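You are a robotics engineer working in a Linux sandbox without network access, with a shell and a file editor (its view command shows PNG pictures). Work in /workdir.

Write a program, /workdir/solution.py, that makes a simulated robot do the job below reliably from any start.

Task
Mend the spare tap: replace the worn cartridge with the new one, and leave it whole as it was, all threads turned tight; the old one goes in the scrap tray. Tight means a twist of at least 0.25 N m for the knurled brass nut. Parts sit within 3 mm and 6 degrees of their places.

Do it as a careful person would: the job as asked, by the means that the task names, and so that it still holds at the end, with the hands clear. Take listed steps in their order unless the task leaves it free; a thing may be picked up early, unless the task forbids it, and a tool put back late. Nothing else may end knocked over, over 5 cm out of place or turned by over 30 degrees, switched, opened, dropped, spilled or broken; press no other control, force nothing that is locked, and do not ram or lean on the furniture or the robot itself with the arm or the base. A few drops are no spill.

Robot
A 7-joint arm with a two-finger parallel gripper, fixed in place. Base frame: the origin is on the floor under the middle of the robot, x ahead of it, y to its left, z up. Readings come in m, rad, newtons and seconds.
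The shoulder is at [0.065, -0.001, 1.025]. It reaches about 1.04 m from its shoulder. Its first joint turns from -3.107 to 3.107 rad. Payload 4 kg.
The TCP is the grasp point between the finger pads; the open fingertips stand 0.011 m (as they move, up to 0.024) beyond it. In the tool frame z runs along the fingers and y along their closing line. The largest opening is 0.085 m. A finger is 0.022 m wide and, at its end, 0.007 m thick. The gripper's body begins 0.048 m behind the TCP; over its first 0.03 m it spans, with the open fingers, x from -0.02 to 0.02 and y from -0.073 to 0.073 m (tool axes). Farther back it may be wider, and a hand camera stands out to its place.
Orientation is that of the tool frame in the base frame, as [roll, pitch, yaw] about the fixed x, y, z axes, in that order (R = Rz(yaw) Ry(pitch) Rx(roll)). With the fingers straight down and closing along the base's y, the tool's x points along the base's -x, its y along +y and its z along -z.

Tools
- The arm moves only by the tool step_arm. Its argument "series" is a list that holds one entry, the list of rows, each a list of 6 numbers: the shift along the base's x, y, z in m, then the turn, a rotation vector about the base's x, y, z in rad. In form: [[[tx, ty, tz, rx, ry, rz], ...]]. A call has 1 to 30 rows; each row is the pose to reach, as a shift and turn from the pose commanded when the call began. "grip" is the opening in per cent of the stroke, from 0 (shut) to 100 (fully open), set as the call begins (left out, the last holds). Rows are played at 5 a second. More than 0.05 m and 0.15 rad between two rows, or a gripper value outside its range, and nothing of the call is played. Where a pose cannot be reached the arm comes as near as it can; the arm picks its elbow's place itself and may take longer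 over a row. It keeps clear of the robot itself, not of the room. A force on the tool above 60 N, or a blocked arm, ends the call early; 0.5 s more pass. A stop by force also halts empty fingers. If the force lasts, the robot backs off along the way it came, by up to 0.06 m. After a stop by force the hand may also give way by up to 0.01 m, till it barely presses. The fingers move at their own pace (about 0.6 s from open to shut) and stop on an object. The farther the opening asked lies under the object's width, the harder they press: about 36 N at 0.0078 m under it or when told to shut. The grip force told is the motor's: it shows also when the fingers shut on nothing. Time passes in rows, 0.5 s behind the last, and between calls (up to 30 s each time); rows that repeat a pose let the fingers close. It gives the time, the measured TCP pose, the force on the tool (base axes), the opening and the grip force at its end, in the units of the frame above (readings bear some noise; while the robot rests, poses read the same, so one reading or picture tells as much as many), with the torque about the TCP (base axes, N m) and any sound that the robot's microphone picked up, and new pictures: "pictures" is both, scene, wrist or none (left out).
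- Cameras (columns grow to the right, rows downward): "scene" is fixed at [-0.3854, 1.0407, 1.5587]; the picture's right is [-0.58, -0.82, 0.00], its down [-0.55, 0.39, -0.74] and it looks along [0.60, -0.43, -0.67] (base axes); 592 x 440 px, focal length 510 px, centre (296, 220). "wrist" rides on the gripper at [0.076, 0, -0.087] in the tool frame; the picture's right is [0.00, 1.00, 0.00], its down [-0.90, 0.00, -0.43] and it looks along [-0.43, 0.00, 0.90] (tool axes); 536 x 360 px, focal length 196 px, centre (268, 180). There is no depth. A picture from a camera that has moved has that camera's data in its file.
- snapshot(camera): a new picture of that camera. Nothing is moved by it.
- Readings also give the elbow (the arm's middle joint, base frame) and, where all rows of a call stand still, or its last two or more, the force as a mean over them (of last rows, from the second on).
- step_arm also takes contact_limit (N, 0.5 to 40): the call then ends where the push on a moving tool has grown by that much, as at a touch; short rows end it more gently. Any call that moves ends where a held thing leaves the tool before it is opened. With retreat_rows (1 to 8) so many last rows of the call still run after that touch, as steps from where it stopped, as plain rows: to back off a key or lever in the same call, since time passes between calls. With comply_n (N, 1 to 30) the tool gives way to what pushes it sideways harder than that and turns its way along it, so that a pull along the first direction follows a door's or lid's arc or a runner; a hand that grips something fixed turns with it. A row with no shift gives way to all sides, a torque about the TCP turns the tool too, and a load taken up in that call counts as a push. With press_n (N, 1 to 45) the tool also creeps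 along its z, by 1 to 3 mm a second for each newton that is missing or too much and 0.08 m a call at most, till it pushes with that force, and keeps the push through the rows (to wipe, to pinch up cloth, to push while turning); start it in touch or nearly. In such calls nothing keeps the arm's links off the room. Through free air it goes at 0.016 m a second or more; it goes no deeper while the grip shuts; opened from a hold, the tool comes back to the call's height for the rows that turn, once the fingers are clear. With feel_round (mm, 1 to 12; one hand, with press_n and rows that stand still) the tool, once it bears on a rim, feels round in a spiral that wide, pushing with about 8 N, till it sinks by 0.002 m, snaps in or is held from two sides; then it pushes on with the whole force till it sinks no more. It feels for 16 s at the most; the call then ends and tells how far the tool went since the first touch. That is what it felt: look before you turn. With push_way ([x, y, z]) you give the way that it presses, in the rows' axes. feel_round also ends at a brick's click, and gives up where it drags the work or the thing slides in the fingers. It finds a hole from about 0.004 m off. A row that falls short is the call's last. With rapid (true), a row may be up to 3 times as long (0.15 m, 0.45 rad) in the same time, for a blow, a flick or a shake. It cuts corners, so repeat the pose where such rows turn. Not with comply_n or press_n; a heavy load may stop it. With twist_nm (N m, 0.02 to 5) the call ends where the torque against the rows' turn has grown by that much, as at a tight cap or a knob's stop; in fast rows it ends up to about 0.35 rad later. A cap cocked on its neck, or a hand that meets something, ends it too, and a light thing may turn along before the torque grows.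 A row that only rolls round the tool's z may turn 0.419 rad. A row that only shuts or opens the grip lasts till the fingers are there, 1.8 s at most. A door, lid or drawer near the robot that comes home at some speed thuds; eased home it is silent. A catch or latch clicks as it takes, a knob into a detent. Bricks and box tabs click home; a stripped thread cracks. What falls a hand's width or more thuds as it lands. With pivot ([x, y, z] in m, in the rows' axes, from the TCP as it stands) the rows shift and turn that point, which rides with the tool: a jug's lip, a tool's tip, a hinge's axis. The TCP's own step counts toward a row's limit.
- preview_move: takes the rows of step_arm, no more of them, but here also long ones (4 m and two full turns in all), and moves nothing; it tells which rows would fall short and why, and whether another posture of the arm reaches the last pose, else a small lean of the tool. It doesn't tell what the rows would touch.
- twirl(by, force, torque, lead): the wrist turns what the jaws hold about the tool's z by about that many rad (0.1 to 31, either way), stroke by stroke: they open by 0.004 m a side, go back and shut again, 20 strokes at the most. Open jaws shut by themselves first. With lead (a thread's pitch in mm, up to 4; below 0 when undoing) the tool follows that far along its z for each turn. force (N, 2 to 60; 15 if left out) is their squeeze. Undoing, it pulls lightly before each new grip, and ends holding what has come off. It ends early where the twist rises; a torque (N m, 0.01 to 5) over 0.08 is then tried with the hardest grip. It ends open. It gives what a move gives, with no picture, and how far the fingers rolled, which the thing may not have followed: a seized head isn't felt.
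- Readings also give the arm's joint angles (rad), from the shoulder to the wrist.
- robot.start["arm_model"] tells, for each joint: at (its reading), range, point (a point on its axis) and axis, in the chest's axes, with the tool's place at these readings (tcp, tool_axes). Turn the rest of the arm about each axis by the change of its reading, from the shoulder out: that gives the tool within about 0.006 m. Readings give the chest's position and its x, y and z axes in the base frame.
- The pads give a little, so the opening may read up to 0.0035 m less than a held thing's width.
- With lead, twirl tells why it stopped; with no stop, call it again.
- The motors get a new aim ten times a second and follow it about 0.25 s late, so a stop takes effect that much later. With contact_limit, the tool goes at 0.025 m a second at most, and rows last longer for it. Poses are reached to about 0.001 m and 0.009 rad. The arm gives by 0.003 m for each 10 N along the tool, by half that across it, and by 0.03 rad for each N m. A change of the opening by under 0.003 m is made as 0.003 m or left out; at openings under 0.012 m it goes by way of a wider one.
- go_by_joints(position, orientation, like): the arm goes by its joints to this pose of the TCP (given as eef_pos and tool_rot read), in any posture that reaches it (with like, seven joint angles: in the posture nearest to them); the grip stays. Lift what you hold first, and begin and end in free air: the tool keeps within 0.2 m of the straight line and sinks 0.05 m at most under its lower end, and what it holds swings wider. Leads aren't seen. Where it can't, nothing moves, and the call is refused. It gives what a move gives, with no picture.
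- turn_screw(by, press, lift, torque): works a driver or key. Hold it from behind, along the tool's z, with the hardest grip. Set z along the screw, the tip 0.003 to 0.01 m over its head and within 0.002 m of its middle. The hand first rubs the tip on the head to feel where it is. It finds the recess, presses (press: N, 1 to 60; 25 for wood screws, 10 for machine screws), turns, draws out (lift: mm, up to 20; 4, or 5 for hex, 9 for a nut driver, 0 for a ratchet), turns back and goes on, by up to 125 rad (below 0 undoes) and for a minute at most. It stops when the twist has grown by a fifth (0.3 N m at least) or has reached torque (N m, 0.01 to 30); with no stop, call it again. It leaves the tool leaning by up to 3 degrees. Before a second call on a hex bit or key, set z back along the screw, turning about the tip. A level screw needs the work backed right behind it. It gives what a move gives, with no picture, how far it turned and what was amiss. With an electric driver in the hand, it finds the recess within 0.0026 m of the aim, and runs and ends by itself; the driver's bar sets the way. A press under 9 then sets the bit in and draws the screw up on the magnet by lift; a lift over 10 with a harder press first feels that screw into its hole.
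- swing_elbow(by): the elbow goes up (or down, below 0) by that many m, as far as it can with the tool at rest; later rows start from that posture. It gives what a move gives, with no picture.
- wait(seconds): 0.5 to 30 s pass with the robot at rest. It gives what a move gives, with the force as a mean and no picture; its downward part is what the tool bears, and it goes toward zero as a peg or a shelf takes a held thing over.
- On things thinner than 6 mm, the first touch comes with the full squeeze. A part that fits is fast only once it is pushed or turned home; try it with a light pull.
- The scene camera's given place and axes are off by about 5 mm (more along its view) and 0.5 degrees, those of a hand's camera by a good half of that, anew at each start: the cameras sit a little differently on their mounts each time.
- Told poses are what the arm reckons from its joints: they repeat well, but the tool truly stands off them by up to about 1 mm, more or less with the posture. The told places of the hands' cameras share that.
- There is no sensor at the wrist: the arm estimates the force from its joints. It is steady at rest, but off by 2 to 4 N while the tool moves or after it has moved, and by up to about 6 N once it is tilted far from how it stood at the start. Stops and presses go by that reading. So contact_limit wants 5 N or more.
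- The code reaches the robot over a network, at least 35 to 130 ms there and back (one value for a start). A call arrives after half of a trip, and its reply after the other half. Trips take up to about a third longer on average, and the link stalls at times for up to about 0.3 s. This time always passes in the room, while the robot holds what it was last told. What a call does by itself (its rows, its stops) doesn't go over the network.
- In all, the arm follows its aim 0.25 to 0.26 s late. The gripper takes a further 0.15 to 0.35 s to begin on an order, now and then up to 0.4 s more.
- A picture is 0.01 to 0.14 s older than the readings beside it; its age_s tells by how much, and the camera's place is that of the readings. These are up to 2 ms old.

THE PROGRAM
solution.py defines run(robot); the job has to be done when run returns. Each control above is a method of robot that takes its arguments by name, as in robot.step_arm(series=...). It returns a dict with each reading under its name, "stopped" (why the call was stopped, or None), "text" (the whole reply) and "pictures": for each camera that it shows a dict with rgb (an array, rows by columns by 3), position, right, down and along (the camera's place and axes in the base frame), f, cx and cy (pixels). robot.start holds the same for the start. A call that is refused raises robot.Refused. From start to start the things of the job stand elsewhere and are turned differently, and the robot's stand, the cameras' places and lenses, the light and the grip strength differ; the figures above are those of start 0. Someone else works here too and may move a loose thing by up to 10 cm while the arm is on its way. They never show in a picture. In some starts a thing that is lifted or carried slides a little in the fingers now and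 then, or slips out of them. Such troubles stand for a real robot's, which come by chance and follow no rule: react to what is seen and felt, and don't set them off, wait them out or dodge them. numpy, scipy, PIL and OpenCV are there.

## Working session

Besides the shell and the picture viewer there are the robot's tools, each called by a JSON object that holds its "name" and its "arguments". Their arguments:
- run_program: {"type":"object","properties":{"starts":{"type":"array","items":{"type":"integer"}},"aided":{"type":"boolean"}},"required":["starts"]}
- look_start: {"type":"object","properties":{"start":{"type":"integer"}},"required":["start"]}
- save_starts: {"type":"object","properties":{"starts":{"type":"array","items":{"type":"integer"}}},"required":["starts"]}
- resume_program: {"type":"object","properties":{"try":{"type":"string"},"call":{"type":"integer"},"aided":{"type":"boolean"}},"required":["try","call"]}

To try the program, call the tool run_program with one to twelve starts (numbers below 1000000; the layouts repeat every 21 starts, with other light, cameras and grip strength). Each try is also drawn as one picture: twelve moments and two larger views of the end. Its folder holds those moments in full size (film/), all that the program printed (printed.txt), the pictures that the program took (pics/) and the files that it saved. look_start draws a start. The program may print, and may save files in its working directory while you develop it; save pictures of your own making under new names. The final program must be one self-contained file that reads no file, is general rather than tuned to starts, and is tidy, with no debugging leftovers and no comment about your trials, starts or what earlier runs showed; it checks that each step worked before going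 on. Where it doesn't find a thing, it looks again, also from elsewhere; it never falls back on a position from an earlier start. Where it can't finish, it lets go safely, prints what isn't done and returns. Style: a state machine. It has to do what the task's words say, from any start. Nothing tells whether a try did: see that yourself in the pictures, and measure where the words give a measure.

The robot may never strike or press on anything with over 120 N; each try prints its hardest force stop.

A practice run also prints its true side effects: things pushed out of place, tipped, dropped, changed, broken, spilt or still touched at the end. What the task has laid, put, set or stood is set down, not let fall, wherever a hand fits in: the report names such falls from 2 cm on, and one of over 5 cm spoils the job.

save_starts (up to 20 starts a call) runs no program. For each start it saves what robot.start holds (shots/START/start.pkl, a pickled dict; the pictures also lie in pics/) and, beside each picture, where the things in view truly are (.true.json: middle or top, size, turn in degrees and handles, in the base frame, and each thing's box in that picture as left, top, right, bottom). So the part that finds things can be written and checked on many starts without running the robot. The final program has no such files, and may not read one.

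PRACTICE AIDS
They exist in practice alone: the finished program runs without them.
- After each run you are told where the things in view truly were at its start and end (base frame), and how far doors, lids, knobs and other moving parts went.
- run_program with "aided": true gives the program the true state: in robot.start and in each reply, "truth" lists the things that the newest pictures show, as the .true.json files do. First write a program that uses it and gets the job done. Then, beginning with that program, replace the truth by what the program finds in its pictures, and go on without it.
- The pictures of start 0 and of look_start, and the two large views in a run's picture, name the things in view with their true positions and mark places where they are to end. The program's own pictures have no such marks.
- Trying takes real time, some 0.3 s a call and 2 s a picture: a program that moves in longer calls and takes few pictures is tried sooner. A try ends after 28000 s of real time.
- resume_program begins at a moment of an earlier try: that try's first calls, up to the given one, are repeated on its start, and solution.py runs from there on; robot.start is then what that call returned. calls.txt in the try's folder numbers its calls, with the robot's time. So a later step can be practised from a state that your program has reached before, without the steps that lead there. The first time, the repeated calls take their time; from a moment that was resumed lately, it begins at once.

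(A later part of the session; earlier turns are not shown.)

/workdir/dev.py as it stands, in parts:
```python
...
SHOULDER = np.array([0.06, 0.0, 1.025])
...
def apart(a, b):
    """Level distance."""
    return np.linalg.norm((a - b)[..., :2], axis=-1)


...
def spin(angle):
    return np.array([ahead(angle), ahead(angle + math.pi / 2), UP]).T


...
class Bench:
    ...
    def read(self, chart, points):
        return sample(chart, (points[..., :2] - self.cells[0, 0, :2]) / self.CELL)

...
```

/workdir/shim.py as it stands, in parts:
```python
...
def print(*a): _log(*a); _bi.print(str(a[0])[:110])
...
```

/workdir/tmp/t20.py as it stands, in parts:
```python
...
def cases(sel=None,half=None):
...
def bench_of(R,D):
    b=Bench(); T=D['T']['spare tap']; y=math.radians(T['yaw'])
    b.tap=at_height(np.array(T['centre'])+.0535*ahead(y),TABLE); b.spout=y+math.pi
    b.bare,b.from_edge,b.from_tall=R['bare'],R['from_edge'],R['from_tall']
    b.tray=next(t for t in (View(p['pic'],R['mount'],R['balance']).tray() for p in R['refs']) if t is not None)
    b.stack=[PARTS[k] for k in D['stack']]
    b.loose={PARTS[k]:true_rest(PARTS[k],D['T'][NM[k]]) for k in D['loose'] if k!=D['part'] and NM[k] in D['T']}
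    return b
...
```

```bash
cd /workdir; sed -n 1120,1700p dev.py
```

```text
        self.last_seen = None       # where its middle was before it got away
        self.hold = None
        self.home = list(AS_FOUND)  # parts on the tap that are known to be seated and fast
        self.undone = 0.0           # how far the nut is turned back from snug
        self.scrapped = False
        self.vain_searches = 0
        self.visits = Counter()

    def run(self):
        state = State.SURVEY
        while state is not State.END:
            self.visits[state, self.part] += 1
            ending = state in (State.GIVE_UP, State.LEAVE)
            try:
                if self.visits[state, self.part] > 12 and not ending:
                    raise Stuck(f'too many attempts at {state.name}')
                state = getattr(self, state.name.lower())()
            except (Mishap, Stuck, self.robot.Refused) as trouble:
                print(f'{state.name}: {trouble}')
                self.arm.sync()
                if ending:
                    state = State.LEAVE if state is State.GIVE_UP else State.END
                else:
                    state = State.GIVE_UP if isinstance(trouble, Stuck) else State.RECOVER
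        self.report()

    def report(self):
        left = [f'the {part.name} is not home on the tap' for part in MENDED if part not in self.home]
        if not self.scrapped:
            left.append('the worn cartridge is not in the scrap tray')
        print('Not done: ' + '; '.join(left) + '.' if left else 'The tap is mended.')

    # ------------------------------------------------------------ looking

    def look(self):
        picture = self.arm.picture()
        if self.balance is None:
            self.balance = white_balance(picture)
        return View(picture, self.mount, self.balance)

    def look_down_on(self, point, heading, back=.045, aside=.08, z=CRUISE, lean=0.0):
        """Look down on a point, past whatever the hand holds; only the lever's handle calls for a step aside."""
        back += (z - point[2]) * math.tan(lean) / 2
        aside *= self.arm.load is LEVER
        self.arm.travel(at_height(point, z) + spin(heading) @ [-back, aside, 0], heading, lean)
        return self.look()

    def overviews(self, direction):
        """Views of the whole table from high up, first in the given direction and then to its sides."""
        for turn in (0, .5, -.5, 1, -1):
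            self.arm.travel(lookout(direction + turn), direction + turn, .5, gap=None if self.arm.load else STROKE)
            yield self.look()

    def wider_views(self, point):
        """Views in which to look again for a thing last seen at point, each with the area to search."""
        for turn in (0, 1.5):
            yield self.look_down_on(point, azimuth(point) + turn, z=CRUISE + .04), point, .16
        for view in self.overviews(azimuth(point)):
            yield view, at_height(view.eye, point[2]), .5

    def make_round(self):
        views = []
        for pose in self.round:
            self.arm.travel(*pose, gap=STROKE)
            views.append(self.look())
        return views

    def look_round(self, part, place):
        """Look at a place from three sides; returns the likeliest pose of the part there."""
        views, outward = [], azimuth(place)
        for turn in np.array([-1.5, 0, 1.5]) * math.copysign(1, -self.arm.wrist_roll) + .4 * self.vain_searches:
            heading = outward + turn
            above = at_height(place, max(CRUISE, place[2] + .09)) + .03 * ahead(heading)
            lean = .5 * ((place - within_reach(above, heading)) @ ahead(heading) > .05)
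            self.arm.travel(above - .25 * lean * ahead(heading), heading, lean, gap=STROKE)
            views.append(self.look())
        return self.bench.find([view for view in views if view.shows(place)] or views, part, place)

    def likely_places(self, part):
        """Where to look for a part that has got away: where it was, where the table has changed, on the tap."""
        bench = self.bench
        on_tap = bench.tap + (part.seat + part.waist + .014) * UP
        below = at_height(self.last_seen, TABLE + .02 + BOARD * (bench.from_board(self.last_seen) < 0))
        yield on_tap if bench.over_tap(self.last_seen) else below
        known = [post(bench.tap + .11 * UP, .03, .085)]
        known += [rest.cloud(other) for other, rest in bench.loose.items() if other is not part]
        cells = bench.cells[(bench.from_edge > 0) & (apart(bench.cells, SHOULDER) < 1.05)]
        places = changed_places(self.make_round(), self.first_round, part, cells, known)
        yield from islice(places, 1)
        if not bench.over_tap(self.last_seen):
            yield on_tap
        yield from islice(places, 2 + 2 * self.vain_searches)

    def find_tap(self, view, centre, reach, proud=0.0, play=.001):
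        """Locate the tap, whose top part may stand proud of its seat; returns whether it was seen."""
        bench, stack = self.bench, self.bench.stack
        found = max((view.search(tap_shape(stack, by), centre, reach, play) for by in {0.0, proud}),
                    key=lambda match: match.score)
        shift = math.inf if bench.tap is None else apart(found.point, bench.tap)
        if found.score < (LIKELY if reach > NEARBY or shift < .004 else SURE):
            return False
        moved = shift > NEARBY
        bench.tap = at_height(found.point, TABLE)
        if moved or self.arm.load is not LEVER:
            bench.spout = view.heading(SPOUT, found.point, *(() if moved else (bench.spout, .2)))
        if LEVER in stack:
            bench.handle = view.heading(HANDLE, found.point + LEVER.seat * UP)
        return True

    def work_heading(self):
        """The hand's heading over the tap: along the lever, else toward the spout as far as the reach allows."""
        bench, outward = self.bench, azimuth(self.bench.tap)
        if self.part is LEVER:
            heading = bench.handle if LEVER in bench.stack else bench.spout
            return outward + np.clip(wrap(heading - outward), -2.8, 2.8)
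        return outward + np.clip(wrap(bench.spout - outward), -1.3, 1.3)

    def view_of_tap(self):
        if self.arm.load:
            return self.look_down_on(self.bench.tap, self.work_heading(), aside=.05)
        self.arm.travel(at_height(self.bench.tap, CRUISE - .01), self.work_heading(), gap=STROKE)
        return self.look()

    def look_at_tap(self):
        """Go over the tap and locate it from close by, searching for it if it has been moved."""
        for _ in range(4):
            view = self.view_of_tap()
            if self.find_tap(view, self.bench.tap, NEARBY):
                return view
            if not any(self.find_tap(*area) for area in self.wider_views(self.bench.tap)):
                break
        raise Stuck('the tap is not to be seen')

    def find_on_tap(self, part):
        """Look whether the part sits straight on top of the tap; returns where its foot is, or None."""
        bench, view = self.bench, self.view_of_tap()
        seat = bench.tap + (part.seat + part.proud / 2) * UP
        if self.find_tap(view, bench.tap, NEARBY, proud=part.proud):
            found = view.search(part.shape, at_height(bench.tap, seat[2]), .005, .003)
            if found.score > SURE:
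                return found.point
        rest = self.look_round(part, seat + (part.waist + .01) * UP)
        return rest.foot if rest.score > SURE and bench.seats(part, rest) else None

    def check_hold(self, view):
        """Measure how the part sits in the fingers, as it may have slid."""
        if self.hold.toppled:
            return
        hold, score = measure_hold(view, self.part, self.hold, self.arm.tcp, self.arm.tool)
        if score > SURE:
            if abs(hold.lean - self.hold.lean) < .04:
                hold.lean = self.hold.lean
            self.hold = hold

    # ------------------------------------------------------------ handling

    def foot_height(self):
        return (self.arm.tcp + self.arm.tool @ self.hold.foot)[2]

    def lower_onto(self, foot, heading, clear):
        """Bring the held part over foot at height clear and lower it till it bears; returns how high it stays."""
        self.arm.move_exactly(self.hold.tcp(at_height(foot, clear), heading), heading, self.hold.lean)
        return self.sink_to(foot[2])

    def sink_to(self, level):
        """Lower the held part till it bears; returns how far above level it stays."""
        aim = self.arm.point - (self.foot_height() - level + self.hold.play - .001) * UP
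        touched = self.arm.touch(aim)
        if touched and self.foot_height() > level + .003:
            touched = self.arm.touch(aim, 7)
        return self.foot_height() - level if touched or self.part is WASHER else -math.inf

    def let_go(self):
        self.arm.set_gap(min(max(self.part.width, self.arm.reply['finger_gap']) + self.part.room, STROKE))

    def back_off(self):
        self.arm.move(self.arm.point - APPROACH * self.arm.axes[:, 2], step=.02)

    def free_hand(self):
        """Lower anything that is still in the fingers till it bears, let go and rise."""
        arm = self.arm
        arm.load = None
        if arm.pinches() and self.part not in self.bench.stack:
            arm.touch(at_height(arm.point, TABLE + FINGERTIP))
        self.let_go()
        if arm.tcp[2] < CRUISE - APPROACH:
            self.back_off()
        arm.rise()

    def lift(self, warily=False):
        """Lift the gripped part clear; returns the state that takes it on."""
        arm = self.arm
        clear = within_reach(arm.point - APPROACH * arm.axes[:, 2], arm.heading, arm.lean)
        if arm.move(clear, step=.01, **({'contact_limit': 10} if warily else {})):
            self.let_go()
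            self.bench.bumps.append(arm.heading)
            raise Mishap(f'the {self.part.name} is caught')
        arm.rise()
        return self.destination()

    def destination(self):
        if self.part is WORN and self.hold.lean < .2:
            return State.SCRAP
        return State.FIT if self.hold.fit_for_tap and WORN not in self.bench.stack else State.SET_DOWN

    def lose(self, last_seen):
        """Note that the part's whereabouts are unknown; returns the state that finds them out."""
        self.bench.stack = [other for other in self.bench.stack if other is not self.part]
        self.bench.loose.pop(self.part, None)
        self.last_seen = last_seen
        return State.SEARCH

    def nut_stroke(self, angle, point):
        """Turn the nut once through the wrist's range, from a fresh grip with the TCP at point."""
        arm = self.arm
        arm.load = None
        arm.roll(float(np.clip(-angle / 2 - arm.wrist_roll, -5.8, 5.8)), gap=NUT.width + .012)
        arm.move_exactly(point, lean=0)
        arm.grasp(NUT)
        arm.roll(angle, rise=PITCH * angle / (2 * math.pi))
        self.undone += angle

    def nut_point(self):
        rise = PITCH * np.clip(self.undone, 0, THREAD) / (2 * math.pi)
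        return self.bench.tap + (NUT.seat + NUT.grip + rise) * UP

    # ------------------------------------------------------------ states

    def survey(self):
        bench = self.bench
        scene = self.robot.start['pictures']['scene']
        wood = View(scene, np.zeros(6), white_balance(scene)).colour('wood', bench.cells) > .55
        wood &= np.abs(apart(bench.cells, SHOULDER) - .6) < .15
        direction = azimuth(bench.cells[wood].mean(0) if wood.any() else self.arm.tcp)
        self.arm.take_posture(direction)
        bench.tap = None
        for view in self.overviews(direction):
            below = at_height(view.eye, TABLE)
            first = bench.tap is None and self.find_tap(view, below, .35, play=.003)
            self.far_views.insert(0 if first else len(self.far_views), view)
            if bench.tray is None:
                bench.tray = view.tray()
            if NEW not in bench.loose:
                rest = find_standing(view, NEW, below + .003 * UP, .6, lambda point: view.wood_round(point) > .2)
                if rest.score > LIKELY:
                    bench.loose[NEW] = rest
            if bench.tap is not None and bench.tray is not None and NEW in bench.loose:
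                return State.CALIBRATE
        raise Stuck('the tap, the tray and the new cartridge are not all to be seen')

    def calibrate(self):
        """Find the wrist camera's true mount from several views of the lever's hub, and chart the table."""
        bench, outward = self.bench, azimuth(self.bench.tap)
        pictures = [self.far_views[0].picture]
        for inward, height, turn in ((.07, .30, 0), (.055, .22, 0), (.05, .22, -1.5), (0, .215, -1.5), (0, .215, 1.5)):
            self.arm.travel(bench.tap - inward * ahead(outward) + height * UP, outward + turn)
            pictures.append(self.arm.picture())
        for play in (.004, .001):
            views = [View(picture, self.mount, self.balance) for picture in pictures]
            fit = fit_mount(views, bench.tap, play)
            if fit is None:
                return State.SURVEY
            bench.tap, self.mount = fit
        bench.spout = bench.handle = views[1].heading(SPOUT.under(HANDLE.raised(LEVER.seat)), bench.tap)
        self.round = [(bench.tap + .3 * UP - .05 * ahead(outward) + .04 * ahead(outward + turn), outward + turn, 0)
                      for turn in (1.5, 0, -1.5)]
        self.round += [(lookout(outward + turn), outward + turn, .5) for turn in (-.5, 0, .5)]
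        self.first_round = self.make_round()
        bench.chart_table(views + self.first_round)
        return State.CHOOSE

    def choose(self):
        stack = self.bench.stack
        if WORN in stack or stack and stack[-1] not in self.home:
            self.part = stack[-1]
            return State.TAKE_OFF
        if stack == MENDED:
            return State.LEAVE
        self.part = MENDED[len(stack)] if self.scrapped else WORN
        return State.LOCATE

    def take_off(self):
        arm, bench, part = self.arm, self.bench, self.part
        if part in self.home:
            self.look_at_tap()
        elif self.find_on_tap(part) is None:
            return self.lose(bench.tap + part.seat * UP)
        self.hold = Hold(np.array([0, 0, part.grip]))
        point = self.nut_point() if part is NUT else bench.tap + (part.seat + part.grip) * UP
        arm.move_exactly(point + .03 * UP, self.work_heading(), 0, gap=part.width + part.room)
        if arm.move(point, hold=1, contact_limit=8) and arm.tcp[2] > point[2] + .004:
            raise Mishap(f'the fingers met something above the {part.name}')
        if part in self.home:
            self.home.remove(part)
        if part is NUT:
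            return State.UNSCREW
        arm.grasp(part)
        bench.stack.pop()
        return self.lift()

    def unscrew(self):
        arm = self.arm
        for _ in range(10):
            self.nut_stroke(5.4, self.nut_point())
            if self.undone > THREAD + .5:
                if not arm.touch(arm.point + .014 * UP, 7):
                    self.bench.stack.pop()
                    self.undone = THREAD
                    return self.lift()
                arm.move(self.nut_point())
        raise Stuck('the nut does not come off')

    def locate(self):
        """Look from close by whether a loose part still stands where it was."""
        arm, bench, part = self.arm, self.bench, self.part
        grasp, known = bench.best_grasp(part)[0], bench.loose[part].foot
        stand = known + .02 * UP - .08 * frame(grasp.heading, grasp.lean)[:, 2]
        arm.travel(at_height(stand, max(known[2] + part.grip + APPROACH, TABLE + .10)), grasp.heading, grasp.lean,
                   gap=STROKE)
        rest = find_standing(self.look(), part, known, NEARBY)
        if rest.score < (FAINT if apart(rest.foot, known) < .004 else SURE):
            print(f'LOCATE: the {part.name} is not where it was')
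            return self.lose(known)
        bench.loose[part] = rest
        return State.PICK_UP

    def search(self):
        """Find where and how a part rests that has got away."""
        bench, part = self.bench, self.part

        def belief(rest):
            return rest.score * .85 ** sum(apart(rest.foot, miss) < NEARBY for miss in bench.misses)

        best = Rest(self.last_seen)
        for place in self.likely_places(part):
            best = max(best, self.look_round(part, place), key=belief)
            if belief(best) > CERTAIN:
                break
        if best.score < SURE:
            self.vain_searches += 1
            if self.vain_searches > 2:
                raise Stuck(f'the {part.name} is not to be seen')
            return State.SEARCH
        self.vain_searches = 0
        if bench.seats(part, best):
            bench.stack.append(part)
            return State.TAKE_OFF
        bench.loose[part] = best
        return State.PICK_UP

    def pick_up(self):
        arm, bench, part = self.arm, self.bench, self.part
        grasp, room = bench.best_grasp(part)
        rest, self.hold = bench.loose[part], grasp.hold
        bench.bumps.append(grasp.heading)
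        above = grasp.tcp - APPROACH * frame(grasp.heading, grasp.lean)[:, 2]
        heading = arm.go_over(above, grasp.heading, grasp.lean, grasp.gap)
        if room < CROWDED and arm.move(above, heading, grasp.lean, contact_limit=8, gap=grasp.gap):
            raise Mishap(f'the hand met something on its way to the {part.name}')
        arm.move_exactly(above, heading, grasp.lean, gap=grasp.gap)
        lies_flat = part is WASHER and not rest.tilt and not bench.over_tap(rest.foot)
        aim = grasp.tcp + .005 * lies_flat * UP
        if arm.move(aim, hold=1, contact_limit=8) and np.linalg.norm(arm.tcp - aim) > .004:
            raise Mishap(f'the fingers met something beside the {part.name}')
        if lies_flat:
            arm.touch(aim - .013 * UP, 5)
        bench.bumps.pop()
        bench.misses.append(rest.foot)
        arm.grasp(part, grasp.tolerance)
        bench.misses, bench.bumps = [], []
        del bench.loose[part]
        return self.lift(warily=room < CROWDED or bench.over_tap(rest.foot))

    def set_down(self):
        arm, bench, part = self.arm, self.bench, self.part
        spot, heading = bench.free_spot(part, self.hold, arm.point)
        bench.misses.append(spot)
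        view = self.look_down_on(spot, heading, lean=min(max(self.hold.lean, 0), .6))
        self.check_hold(view)
        hold = self.hold
        patch = np.vstack([circle(radius, 0, .006)[0] for radius in (.008, .02, .032)])
        if np.mean(view.colour('wood', spot + patch) > .02) < .8:
            return State.SET_DOWN
        arm.travel(hold.tcp(at_height(spot, TABLE + .10), heading), heading, hold.lean)
        if not -hold.play < self.lower_onto(spot, arm.heading, TABLE + .04) < (.025 if hold.toppled else .007):
            return State.SET_DOWN
        self.let_go()
        self.back_off()
        bench.misses.clear()
        if hold.toppled:
            return self.lose(spot)
        bench.loose[part] = Rest(spot, spin(heading + hold.twist))
        return State.CHOOSE

    def scrap(self):
        arm, bench, tray = self.arm, self.bench, self.bench.tray_floor
        view = self.look_down_on(tray, azimuth(tray), back=.065)
        self.check_hold(view)
        rims = (view.tray() for view, *_ in chain([[view]], self.wider_views(tray)))
        rim = next((rim for rim in rims if rim is not None), None)
        if rim is None:
            raise Stuck('the scrap tray is not to be seen')
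        bench.tray = rim
        if apart(tray, bench.tray_floor) > .02:
            return State.SCRAP
        tray = bench.tray_floor
        floor = tray - np.clip(apart(tray, SHOULDER) - .67, 0, .02) * ahead(azimuth(tray))
        beyond_reach = apart(floor, SHOULDER) - .69
        if beyond_reach > 0:
            self.hold.lean = max(self.hold.lean, math.asin(min(beyond_reach / WRIST, .8)) + .05)
        heading = bench.best_heading(WORN, self.hold, floor, bench.bars(WORN))[1]
        arm.travel(self.hold.tcp(at_height(floor, TABLE + .08), heading), heading, self.hold.lean)
        if not -self.hold.play < self.lower_onto(floor, arm.heading, TABLE + .04) < self.hold.play + .005:
            return State.SCRAP
        self.let_go()
        self.back_off()
        rest = find_standing(self.look_down_on(floor, azimuth(floor), back=.03, z=TABLE + .17), WORN, floor, NEARBY)
        if self.hold.toppled or rest.score < LIKELY:
            rest = self.look_round(WORN, floor + .02 * UP)
        if rest.score < LIKELY or apart(rest.middle(WORN), tray) > .05:
            return self.lose(floor)
        bench.loose[WORN], self.scrapped = rest, True
        return State.CHOOSE

    def fit(self):
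        bench, part = self.bench, self.part
        self.check_hold(self.look_at_tap())
        heading = self.work_heading()
        if part is LEVER:
            heading += wrap(bench.spout - self.hold.twist - heading)
        self.arm.move(within_reach(self.hold.tcp(bench.tap + (CRUISE - TABLE - part.grip) * UP, heading), heading),
                      heading, self.hold.lean)
        highest = tap_shape(bench.stack).top
        seat = bench.tap + (part.seat + part.proud) * UP
        excess = self.lower_onto(seat, heading, TABLE + highest + .008)
        if excess > .0035:
            self.arm.feel_for_hole()
            excess = self.foot_height() - seat[2]
        if excess > .0035:
            print(f'FIT: the {part.name} stays {1000 * excess:.0f} mm above its seat')
            self.arm.move(self.hold.tcp(bench.tap + (highest + .008) * UP, heading), step=.01)
            return State.FIT
        self.let_go()
        bench.stack.append(part)
        if part is NUT:
            return State.TIGHTEN
        return State.PRESS if part.press_gap else State.INSPECT

    def tighten(self):
        arm = self.arm
        while self.undone > 3:
            self.nut_stroke(-min(5.4, self.undone - 1.5), self.nut_point())
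        arm.load = None
        self.undone, rolled = 0.0, None
        for torque in TORQUES:
            arm.move_exactly(self.nut_point(), lean=0, gap=NUT.width + .012)
            rolled = arm.twirl(5 if rolled is None else 1, torque)
            if rolled is not None and rolled < .1:
                break
        arm.rise(CRUISE - .01)
        if rolled is None:
            raise Mishap('the nut does not take the torque')
        return State.INSPECT

    def press(self):
        arm, part = self.arm, self.part
        above = self.bench.tap + (part.seat + part.height + FINGERTIP) * UP
        arm.move(above + .012 * UP, lean=0, step=.01)
        arm.move_exactly(above + .012 * UP, gap=part.press_gap)
        arm.heard = ''
        arm.touch(above - .005 * UP, 5)
        for force in (15, 21, 27, 33):
            if 'snap' not in arm.heard:
                arm.move(hold=8, press_n=force)
        arm.sync()
        arm.move(arm.point + .02 * UP, gap=part.press_gap + .008)
        if 'snap' not in arm.heard:
            raise Mishap(f'the {part.name} did not snap home')
        return State.INSPECT

    def inspect(self):
        bench, part = self.bench, self.part
        foot = self.find_on_tap(part)
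        if foot is None:
            print(f'INSPECT: the {part.name} does not sit straight on the tap')
            return self.lose(bench.tap + part.seat * UP)
        if foot[2] > TABLE + part.seat + .0035:
            print(f'INSPECT: the {part.name} sits too high')
        elif part is LEVER and abs(wrap(bench.handle - bench.spout)) > .06:
            print('INSPECT: the lever does not point along the spout')
        else:
            self.home.append(part)
        return State.CHOOSE

    def recover(self):
        """Free the hand and find out where the part is."""
        arm, bench, part = self.arm, self.bench, self.part
        if part is None:
            return State.SURVEY
        carrying, lost_at = arm.holds_load() and part not in bench.stack, arm.tcp
        if not carrying:
            self.free_hand()
        arm.rise()
        if arm.fell_short:
            arm.straighten_up()
        if carrying:
            return self.destination()
        if part in bench.stack:
            return State.CHOOSE
        return self.lose(bench.loose[part].middle(part) if part in bench.loose else lost_at)

    def give_up(self):
        """Set down whatever is held."""
        for _ in range(4):
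            if self.arm.holds_load() and self.part not in self.bench.stack:
                self.set_down()
        if self.part:
            self.free_hand()
        return State.LEAVE

    def leave(self):
        arm = self.arm
        arm.rise()
        outward = azimuth(arm.point)
        arm.move(at_height(SHOULDER + .45 * ahead(outward), TABLE + .34), outward, 0, hold=1)
        return State.END


def run(robot):
    Job(robot).run()
```

```bash
cd /workdir; cat tmp/t20.py; cat tmp/v6.py; cat /tmp/bash_jobs.1000/d305c02d7345/rc; tail -n 8 tmp/b.txt
```

```text
# offline test of the real search code on the 030 data
import pickle,glob,sys,time,os
sys.path.insert(0,'/workdir')
from dev import *
PARTS={p.name:p for p in AS_FOUND+[NEW]}
NM={'lever':'tap lever','dome':'chrome dome','nut':'knurled brass nut','washer':'red washer','worn cartridge':'worn cartridge','new cartridge':'new cartridge'}
def cases(sel=None,half=None):
    n=0
    for d in sorted(glob.glob('runs/030_*')):
        R=pickle.load(open(d+'/ref.pkl','rb'))
        for f in sorted(glob.glob(d+'/drop_*.pkl')):
            tag=d[-3:]+':'+f[-5]
            if sel and tag not in sel: continue
            D=pickle.load(open(f,'rb'))
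            if not D['true'] or D['true']['centre'][2]<.7 or tag=='105:2': continue
            n+=1
            if half is None or n%2==half: yield tag,R,D
def true_rest(part,t):
    c=np.array(t['centre'],float); y=math.radians(t['yaw'])
    if part is LEVER:
        ax=spin(y+math.pi) if t['tilt']<45 else spin(y+math.pi)@np.diag([1,-1,-1])
        return Rest(c-ax@[.032,0,.0165],ax)
    ax=np.eye(3) if t['tilt']<45 else Rotation.from_euler('ZY',[y,math.radians(t['tilt'])]).as_matrix()
    return Rest(c-ax[:,2]*part.height/2,ax)
def bench_of(R,D):
    b=Bench(); T=D['T']['spare tap']; y=math.radians(T['yaw'])
    b.tap=at_height(np.array(T['centre'])+.0535*ahead(y),TABLE); b.spout=y+math.pi
    b.bare,b.from_edge,b.from_tall=R['bare'],R['from_edge'],R['from_tall']
    b.tray=next(t for t in (View(p['pic'],R['mount'],R['balance']).tray() for p in R['refs']) if t is not None)
    b.stack=[PARTS[k] for k in D['stack']]
    b.loose={PARTS[k]:true_rest(PARTS[k],D['T'][NM[k]]) for k in D['loose'] if k!=D['part'] and NM[k] in D['T']}
    return b
def centre_of(part,r): return r.foot+r.axes@([.032,0,.0165] if part is LEVER else [0,0,part.height/2])
if __name__=='__main__':
  out={}
  for tag,R,D in cases(sys.argv[2:],None if sys.argv[1]=='-' else int(sys.argv[1])):
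    part=PARTS[D['part']]; t=D['true']; b=bench_of(R,D); c=true_rest(part,t).middle(part) if part is LEVER else np.array(t['centre'])
    mk=lambda L:[View(p['pic'],R['mount'],R['balance']) for p in L]
    near=mk(D['near']); on_tap=b.tap+(part.seat+part.waist+.014)*UP
    known=[post(b.tap+.11*UP,.03,.085)]+[r.cloud(p) for p,r in b.loose.items()]
    cells=b.cells[(b.from_edge>0)&(apart(b.cells,SHOULDER)<1.05)]
    P=[on_tap]+list(islice(changed_places(mk(D['wide']),mk(R['refs']),part,cells,known),3))
    print(tag,part.name[:5],end=' '); best=None
    for p in P:
        vs=[v for v in near if v.shows(p)]
        if len(vs)<2 or apart(p,c)>.2: print('  -  ',end=' '); continue
        t0=time.time(); r=b.find(vs,part,p); e=np.linalg.norm(centre_of(part,r)-t['centre'])
        print(('%.2f*' if e<.006 else '%.2f ')%r.score,end=' ')
        if best is None or r.score>best.score: best=r
    if best:
        print(np.round((centre_of(part,best)-t['centre'])*1000).astype(int),'tilt %d/%d'%(math.degrees(best.tilt),t['tilt']),'seat' if b.seats(part,best) else '','%.0fs'%(time.time()-t0),end='')
        out[tag]=(best.foot,best.axes,best.score)
    print(flush=True)
  if sys.argv[1]!='-': pickle.dump(out,open(f'tmp/rests{sys.argv[1]}.pkl','wb'))
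from g6 import *
rows=[]
for tag,R,D in cases(sys.argv[1:]):
    r=[]
    for p in D['near']+D['wide'][3:]:
        v=Camera(p['pic'],R['mount']); x,y=v.project(np.array(D['true']['centre'])).astype(int)
        im=cv2.copyMakeBorder(p['pic']['rgb'][:,:,::-1],200,200,200,200,0)[y+200-50:y+200+50,x+200-50:x+200+50]
        r.append(cv2.resize(im,(300,300),interpolation=cv2.INTER_CUBIC))
    rows.append(np.hstack(r))
cv2.imwrite('tmp/o.png',np.vstack(rows))
107:5 dome   -   0.57* 0.57* 0.57* [-1  0  1] tilt 179/180  4s
107:7 nut   -   0.43* 0.20  0.41* [0 0 0] tilt 178/180  6s
107:9 worn  0.47* 0.17  0.17  0.00  [-1  0 -1] tilt 59/60  2s
108:3 dome   -   0.44* 0.44* 0.48* [ 0 -2  0] tilt 0/0  3s
108:5 nut   -   0.44* 0.15  0.16  [ 0 -1  0] tilt 0/0  6s
108:7 worn  0.42*   -   0.00  0.09  [ 0 -1  0] tilt 62/62  3s
109:2 dome 0.56* 0.33  0.21  0.00  [-1 -1  0] tilt 35/34  5s
110:2 dome   -   0.51* 0.51* 0.20  [ 0 -1  1] tilt 179/180  1scat: /tmp/bash_jobs.1000/d305c02d7345/rc: No such file or directory
```

```bash
cd /workdir; cat shim.py; echo -----; cat restore.py; echo -----; cat drops.py; ls; ls tries 2>/dev/null | tail -5
```

```text
# ---- practice logging (not part of the final program)
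import pickle as _pk, builtins as _bi, io as _io, time as _time
_NM={'lever':'tap lever','dome':'chrome dome','nut':'knurled brass nut','washer':'red washer','worn cartridge':'worn cartridge','new cartridge':'new cartridge'}
_PARTS={p.name:p for p in AS_FOUND+[NEW]}
_G=dict(n=0,T={},state='',job=None,calls=0,k=0)
def _log(*a):
    with open('log.txt','a') as f: _bi.print(*a,file=f)
def print(*a): _log(*a); _bi.print(str(a[0])[:110])
def _r(x,k=1): return np.round(np.asarray(x,float),k).tolist()
def _true_foot(name):
    t=_G['T'].get(_NM[name])
    if not t: return None
    c=np.array(t['centre'],float)
    if name=='lever' and t['tilt']<20: c+=.032*ahead(math.radians(t['yaw']))
    return at_height(c,t['foot_top_z'][0]),t
def _state_of(j):
    b=j.bench
    return dict(mount=j.mount,balance=j.balance,load=j.arm.load and j.arm.load.name,load_gap=j.arm.load_gap,part=j.part and j.part.name,stack=[x.name for x in b.stack],tap=b.tap,spout=b.spout,handle=b.handle,tray=b.tray,
        loose={k.name:(v.point,v.tilt,v.heading) for k,v in b.loose.items()},hold=j.hold and (j.hold.foot,j.hold.lean,j.hold.twist,j.hold.tilt,j.hold.toppled),
        home=[x.name for x in j.home],undone=j.undone,fallen=[x.name for x in j.fallen],scrapped=j.scrapped)
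def _picture(self):
    r=self.robot.snapshot(camera='wrist'); _G['n']+=1; j=_G['job']
    T={t['name']:t for t in r.get('truth') or []}
    for k,t in T.items():
        o=_G.setdefault('O',{}).get(k); c=t.get('centre',t.get('top'))
        if o is not None and k in('spare tap','scrap','spares insert','tap leaflet') and np.linalg.norm(np.subtract(c,o))>.0025: _log('   MOVED',k,o,c,t['yaw'])
        _G['O'][k]=c
    _G['T']=T; p=r['pictures']['wrist']
    _pk.dump(dict(pic=p,pos=self.tcp,tool=self.tool,gap=self.reply['finger_gap'],truth=r.get('truth'),**_state_of(j)),
        open(f"{_G['n']:03d}_{_G['state']}_{j.part.name.split()[0] if j.part else ''}.pkl",'wb'))
    return p
Arm.picture=_picture
def _wrap(cls,name,after):
    f=getattr(cls,name)
    def g(*a,**k):
        r=f(*a,**k); after(r,*a,**k); return r
    setattr(cls,name,g)
def _state(name):
    f=getattr(Job,name)
    def g(self):
        _G['job']=self; _G['state']=name
        if name!='choose': _log(f"[{self.arm.reply['t']}] {name} {self.part.name if self.part else ''} (pic {_G['n']+1})")
        return f(self)
    setattr(Job,name,g)
for _s in State:
    if _s is not State.END: _state(_s.name.lower())
_wrap(View,'search',lambda r,v,sh,c,reach,*a,**k: _log('   search',round(reach,3),round(float(r.score),2),round(1000*float(apart(r.point,c))),'z',round(r.point[2],4)))
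def _tap(r,j,*a,**k):
    t=_G['T'].get('spare tap')
    if r and t:
        y=math.radians(t['yaw']); c=np.array(t['centre'])+.0535*ahead(y)
        _log('   tap',_r(j.bench.tap[:2],4),'err',_r((j.bench.tap-c)[:2]*1000),'spout err',round(math.degrees(wrap(j.bench.spout-y-math.pi)),1),len(j.bench.stack))
    elif r: _log('   tap',_r(j.bench.tap[:2],4),round(math.degrees(j.bench.spout),1),round(math.degrees(wrap(j.bench.handle-j.bench.spout)),1),len(j.bench.stack))
_wrap(Job,'find_tap',_tap)
_fr=find_rest
def find_rest(view,part,centre,reach,toppled=False,credit=lambda p:1):
    t0=_time.process_time(); r=_fr(view,part,centre,reach,toppled,credit); t=_true_foot(part.name)
    _log('   rest',part.name,round(reach,3),toppled,round(float(r.score),2),_r(r.point,4),round(r.tilt,1),round(math.degrees(r.heading)),*(('err',_r((r.point-t[0])*1000),'tilt',t[1]['tilt'],t[1]['yaw']) if t else ()),round(_time.process_time()-t0,1))
    return r
_mh=measure_hold
def measure_hold(view,part,guess,tcp,tool):
    h,s=_mh(view,part,guess,tcp,tool); t=_true_foot(part.name)
    _log('   hold',round(s,2),'d',_r((h.foot-guess.foot)*1000),_r(np.degrees([h.lean-guess.lean,h.twist])),*(('err',_r(tool.T@(tcp+tool@h.foot-t[0])*1000),'tilt',t[1]['tilt']) if t else ()))
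    return h,s
_wrap(Job,'sink_to',lambda r,j,*a: _log('   lowered, excess',round(r*1000,1),'gap',j.arm.reply['finger_gap'],j.arm.reply['finger_force'],'F',j.arm.reply['force']))
_wrap(Arm,'feel_for_hole',lambda r,a: print('felt '+str(a.reply['t'])+' '+str(a.reply['eef_pos'])+str(a.reply['force'])+' '+' '.join(l for l in a.reply['text'].splitlines() if not l.startswith(('t:','eef','tool_rot','force','moment','finger','joint','elbow','chest','truth')))))
_wrap(Bench,'free_spot',lambda r,b,p,h,n: _log('   spot',_r(r[0],3),'radius',round(float(apart(r[0],SHOULDER)),3),'edge',_r(b.read(b.from_edge,r[0]),3),'tall',_r(b.read(b.from_tall,r[0]),3),'turn',round(r[1]-azimuth(r[0]),2),'ease',_r(b.best_heading(p,h,r[0])[0],3)))
_wrap(Bench,'best_grasp',lambda r,b,p: _log('   grasp turn',round(r.heading-azimuth(r.tcp),2),'lean',round(r.lean,2),'release',round(r.hold.lean,2),'ease',_r(b.ease(p,r.tcp,r.heading,r.lean,r.gap,r.hold.twist),3)))
def _chart(r,b,v):
    im=np.dstack([b.bare*120,(b.from_edge>0)*80,(b.from_tall==0)*255]).astype('u1'); cv2.imwrite('chart.png',im[::-1])
_wrap(Bench,'chart_table',_chart)
_rec=Job.recover
def _recover(j):
    _log('   at',j.arm.reply['eef_pos'],j.arm.reply['finger_gap'],j.arm.reply['finger_force'],(j.arm.reply['stopped'] or '')[:50],[l for l in j.arm.reply['text'].splitlines() if l.startswith('heard')])
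    if _G['T']:
        r=j.robot.snapshot(camera='scene'); _log('   ',[(t['centre'],t['yaw'],t['tilt']) for t in r.get('truth') or [] if j.part and t['name']==_NM[j.part.name]])
    return _rec(j)
Job.recover=_recover
_wrap(View,'tray',lambda r,v: _log('   tray',None if r is None else _r(r,3),_G['T'].get('scrap',{}).get('top','')))
_wrap(Arm,'twirl',lambda r,a,*k: _log('   twirl',k,r,a.reply['t'],[l for l in a.reply['text'].splitlines() if l.startswith(('fingers','stro','heard'))],a.reply['eef_pos'],a.reply['moment']))
_wrap(Arm,'roll',lambda r,a,ang,**k: a.load and _log('   roll',round(ang,2),a.reply['t'],'j',a.reply['joint angles'][2],a.wrist_roll,a.reply['eef_pos'],a.reply['force'],a.reply['moment'][2],a.reply['finger_gap']))
def _play(r,a,*x,**k):
    e=[l for l in a.reply['text'].splitlines() if l.startswith(('heard','out of'))]
    if e: _log('     ',e,k.get('press_n',''),a.reply['eef_pos'])
_wrap(Arm,'play',_play)
_ls=least_squares
def least_squares(*a,**k):
    r=_ls(*a,**k); _log('   cal',_r(r.x[:2],4),_r(r.x[2:]*1000),_r(r.fun[:-6]*.25)); return r
def _insp(r,j):
    t=_true_foot(j.part.name); T=_G['T'].get('spare tap')
    if t and T: _log('   TRUE',t[1]['foot_top_z'],'tilt',t[1]['tilt'],'yaw-tap',round(math.degrees(wrap(math.radians(t[1]['yaw']-T['yaw'])))))
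_wrap(Job,'inspect',_insp)
def _joints(r,a,*x,**k):
    if hasattr(a,'lean'):
        with open('joints.txt','a') as f: _bi.print(a.reply['t'],_G['state'],_r(a.reply['joint angles'],2),'az',round(azimuth(a.tcp),2),'r',round(float(apart(a.tcp,SHOULDER)),2),'z',round(a.tcp[2],2),'turn',round(wrap(math.atan2(a.tool[0,1],-a.tool[1,1])-azimuth(a.tcp)),2),'lean',round(math.atan2(a.tool[2,0],-a.tool[2,2]),2),file=f)
_wrap(Arm,'take_reading',_joints)
-----


# ---- rebuild a Job from the pictures of an earlier try (practice only)
import glob as _gl
def _restore(j,run,n):
    L=lambda i:_pk.load(open(_gl.glob(f'/workdir/runs/{run}/{i:03d}_*.pkl')[0],'rb'))
    d=L(n); b=j.bench; P=_PARTS; j.mount,j.balance=d['mount'],d['balance']
    first=[L(i) for i in range(1,8)]; views=[View(x['pic'],j.mount,j.balance) for x in first[:6]]
    b.tap,b.spout=first[6]['tap'],first[6]['spout']; b.tray=d.get('tray') if d.get('tray') is not None else views[0].tray(); b.loose={NEW:Rest(*first[6]['loose']['new cartridge'])}
    b.chart_table(views)
    b.tap,b.spout,b.handle=d['tap'],d['spout'],d['spout']; b.stack=[P[x] for x in d['stack']]; b.loose={P[k]:Rest(*v) for k,v in d['loose'].items()}
    j.part=P[d['part']]; j.hold=d['hold'] and Hold(*d['hold']); j.home=[P[x] for x in d.get('home',d['stack'])]
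    j.scrapped=d.get('scrapped',WORN not in b.stack and j.part is not WORN); j.undone=d.get('undone',0 if NUT in b.stack else THREAD); j.fallen={P[x] for x in d.get('fallen',[])}
    if j.scrapped and WORN not in b.loose: b.loose[WORN]=Rest(b.tray)
    if d['load']: j.arm.load=P[d['load']]; j.arm.load_gap=min(j.arm.load.width,d['gap'])
    _G['job']=j
def _go(j,state,until=lambda j,s:False):
    first=Job.survey; Job.survey=lambda self:state
    ch=Job.choose
    Job.choose=lambda self: State.LEAVE if until(self) else ch(self)
    j.run(); Job.choose=ch; Job.survey=first
-----


# ---- stress test of the recovery (practice only): the harness itself opens the fingers now and then
import random as _rnd
_R=_rnd.Random(); _D=dict(n=0,carry=False); _PDROP=.3
_lift0=Job.lift; _move0=Arm.move
def _lift(j):
    a=j.arm; _D['carry']=False
    if _D['n']<3 and not j.hold.toppled and _R.random()<_PDROP:
        _D['n']+=1
        if _R.random()<.45:
            top=CRUISE-a.point[2]
            a.move(within_reach(a.point+min(.04,top)*UP,a.heading,a.lean),step=.01)
            h=_R.uniform(0,max(top-.04,0))
            a.move(within_reach(a.point+[_R.gauss(0,.002),_R.gauss(0,.002),h],a.heading,a.lean),lean=a.lean+_R.gauss(0,.04))
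            print(f'DROP {j.part.name} on the rise at {_r(a.tcp,3)}')
            a.move(hold=4,gap=j.part.width+.006)
        else: _D['carry']=True
    return _lift0(j)
def _move(a,point=None,*x,**k):
    if _D['carry'] and a.load and point is not None and apart(point,a.point)>.03:
        _D['carry']=False
        _move0(a,a.point+min(_R.uniform(0,1.3),1)*(point-a.point))
        print(f'DROP {a.load.name} on the way at {_r(a.tcp,3)}')
        k.update(gap=a.load.width+.006,hold=4)
    return _move0(a,point,*x,**k)
Job.lift=_lift; Arm.move=_move
aided1.py
aided2.py
collect.py
dev.py
dev_v1.py
dev_v2.py
dev_v3.py
dev_v4.py
dev_v5.py
drops.py
lib0.py
mont.py
pics
pk.py
pl.sh
restore.py
runs
shim.py
shots
solution.py
start0
tmp
vis.py
```

```bash
cd /workdir; PYTHONPATH=tmp python3 tmp/v6.py 106:2 106:6 108:6 109:1 110:1; python3 - <<'E'
import sys; sys.path.insert(0,'tmp')
from t20 import *
for tag,R,D in cases(['106:2','106:6','108:6','109:1','110:1']):
    b=bench_of(R,D); t=D['true']; c=np.array(t['centre'])
    print(tag,D['part'],t['centre'],t['tilt'],t['yaw'],t['foot_top_z'],'tapframe',np.round((c-b.tap)@spin(b.spout),3),'r',round(apart(c,SHOULDER),2), 'edge',b.read(b.from_edge,c))
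E
```

```text
106:2 dome [0.431, 0.468, 0.761] 0 -13.0 [0.74, 0.783] tapframe [-0.104  0.033  0.021] r 0.6 edge 0.30044836
106:6 new cartridge [0.06, 0.687, 0.781] 0 55.0 [0.745, 0.817] tapframe [ 0.311 -0.082  0.041] r 0.69 edge 0.18720953
108:6 washer [0.408, 0.444, 0.782] 0 -55.0 [0.78, 0.784] tapframe [-0.056  0.     0.042] r 0.56 edge 0.1661357
109:1 lever [0.207, 0.45, 0.757] 90 -20.0 [0.726, 0.787] tapframe [0.121 0.084 0.017] r 0.47 edge 0.1836187
110:1 lever [0.369, 0.529, 0.756] 0 -51.0 [0.74, 0.773] tapframe [ 0.036 -0.147  0.016] r 0.61 edge 0.29652447Traceback (most recent call last):
  File "/workdir/tmp/v6.py", line 1, in <module>
    from g6 import *
  File "/workdir/tmp/g6.py", line 1, in <module>
    from f6 import *
  File "/workdir/tmp/f6.py", line 1, in <module>
    import pickle,glob,numpy as np,math,sys,cv2,time
ModuleNotFoundError: No module named 'cv2'
```

View /workdir/tmp/o.png

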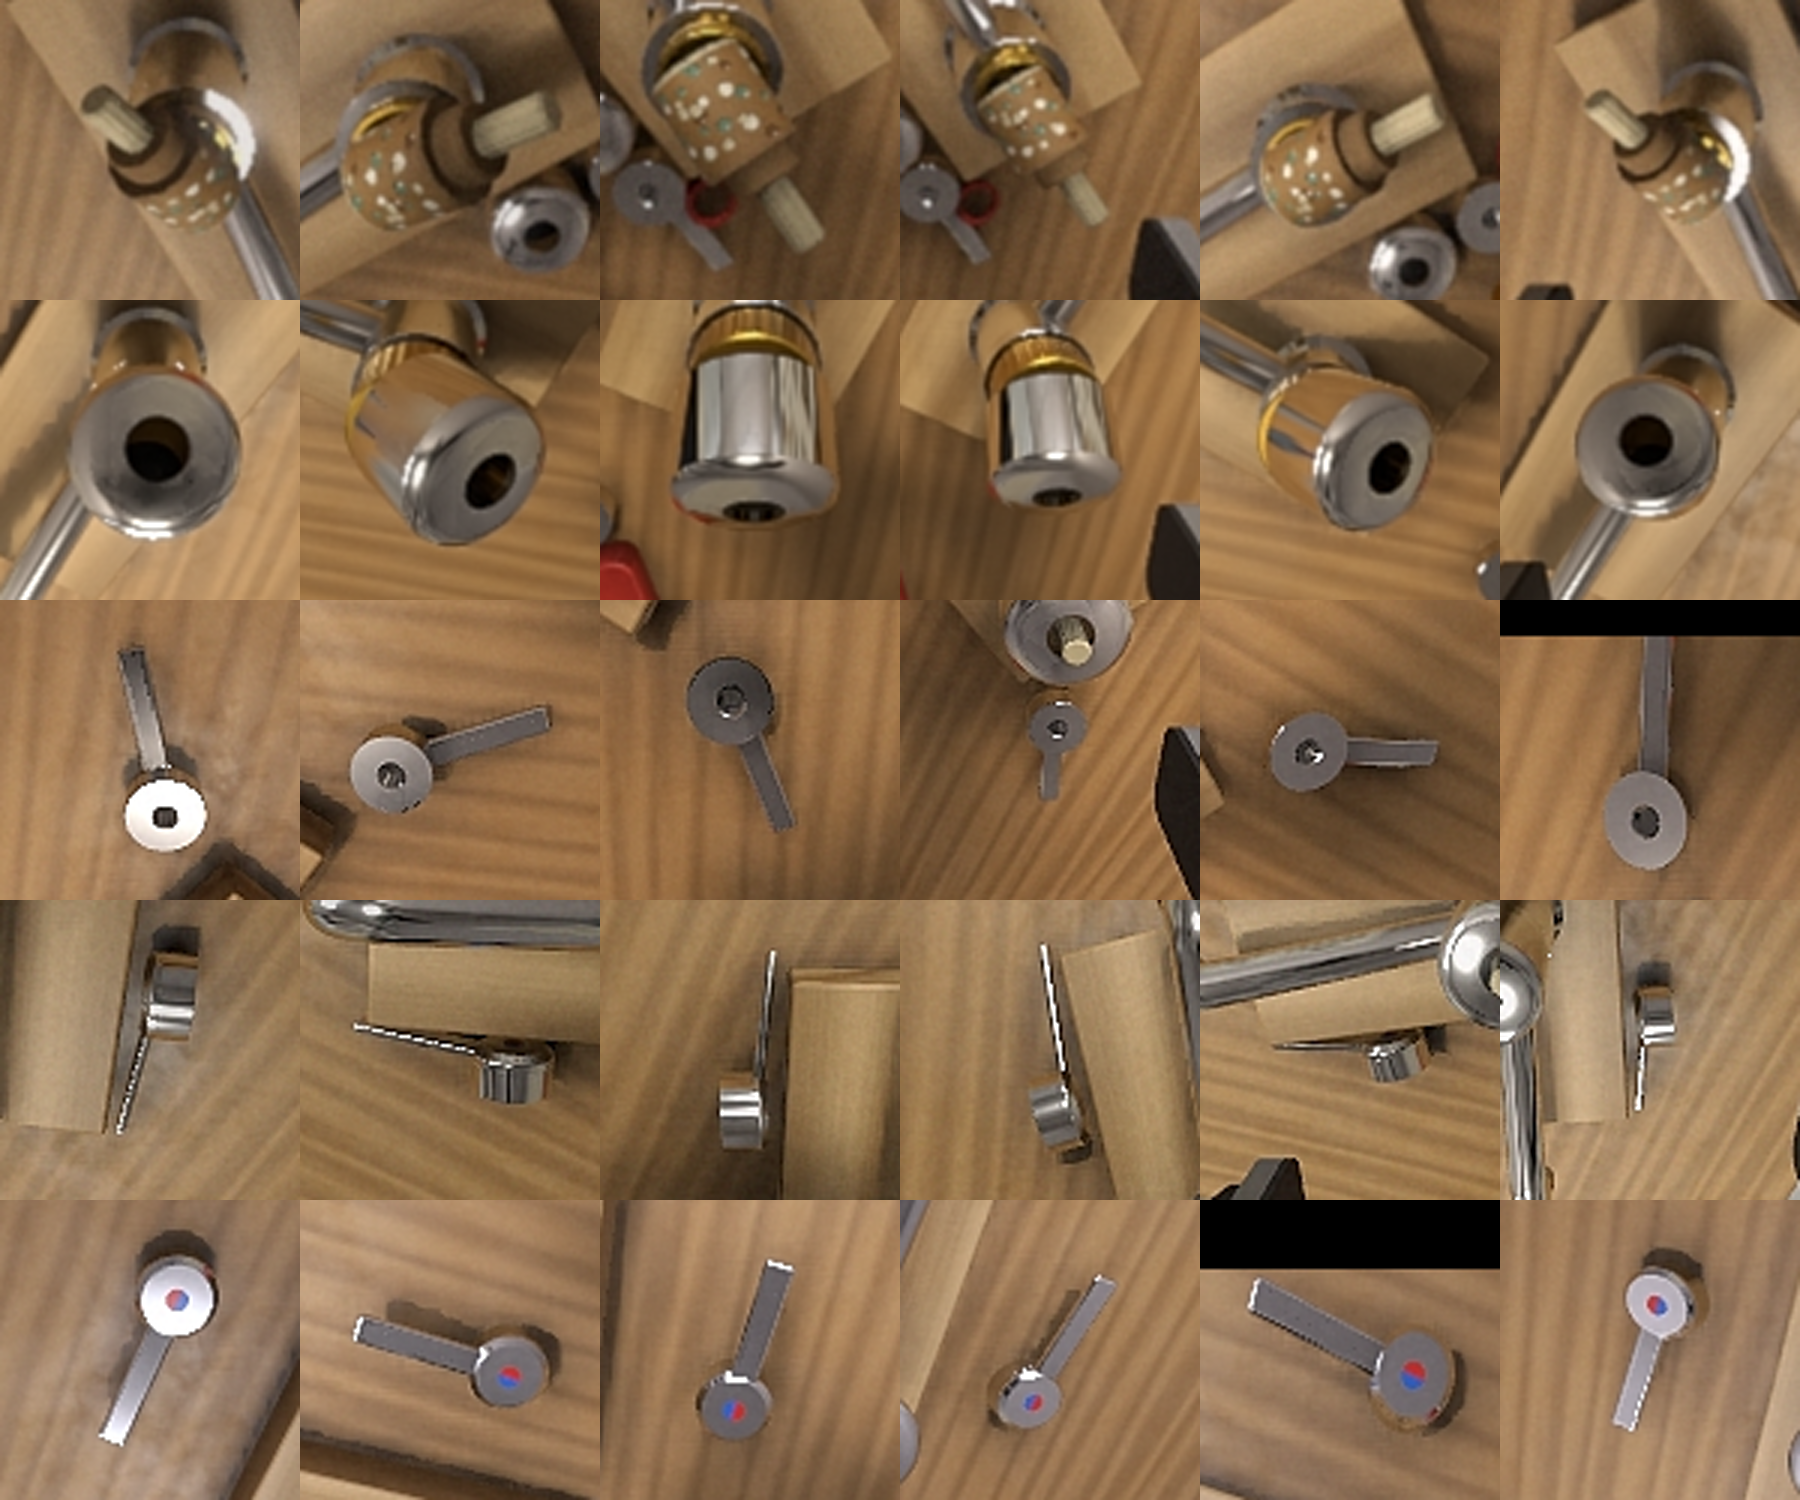

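```bash
cd /workdir; python3 tmp/v6.py 106:2 106:6 108:6
```

```text
(no output)
```

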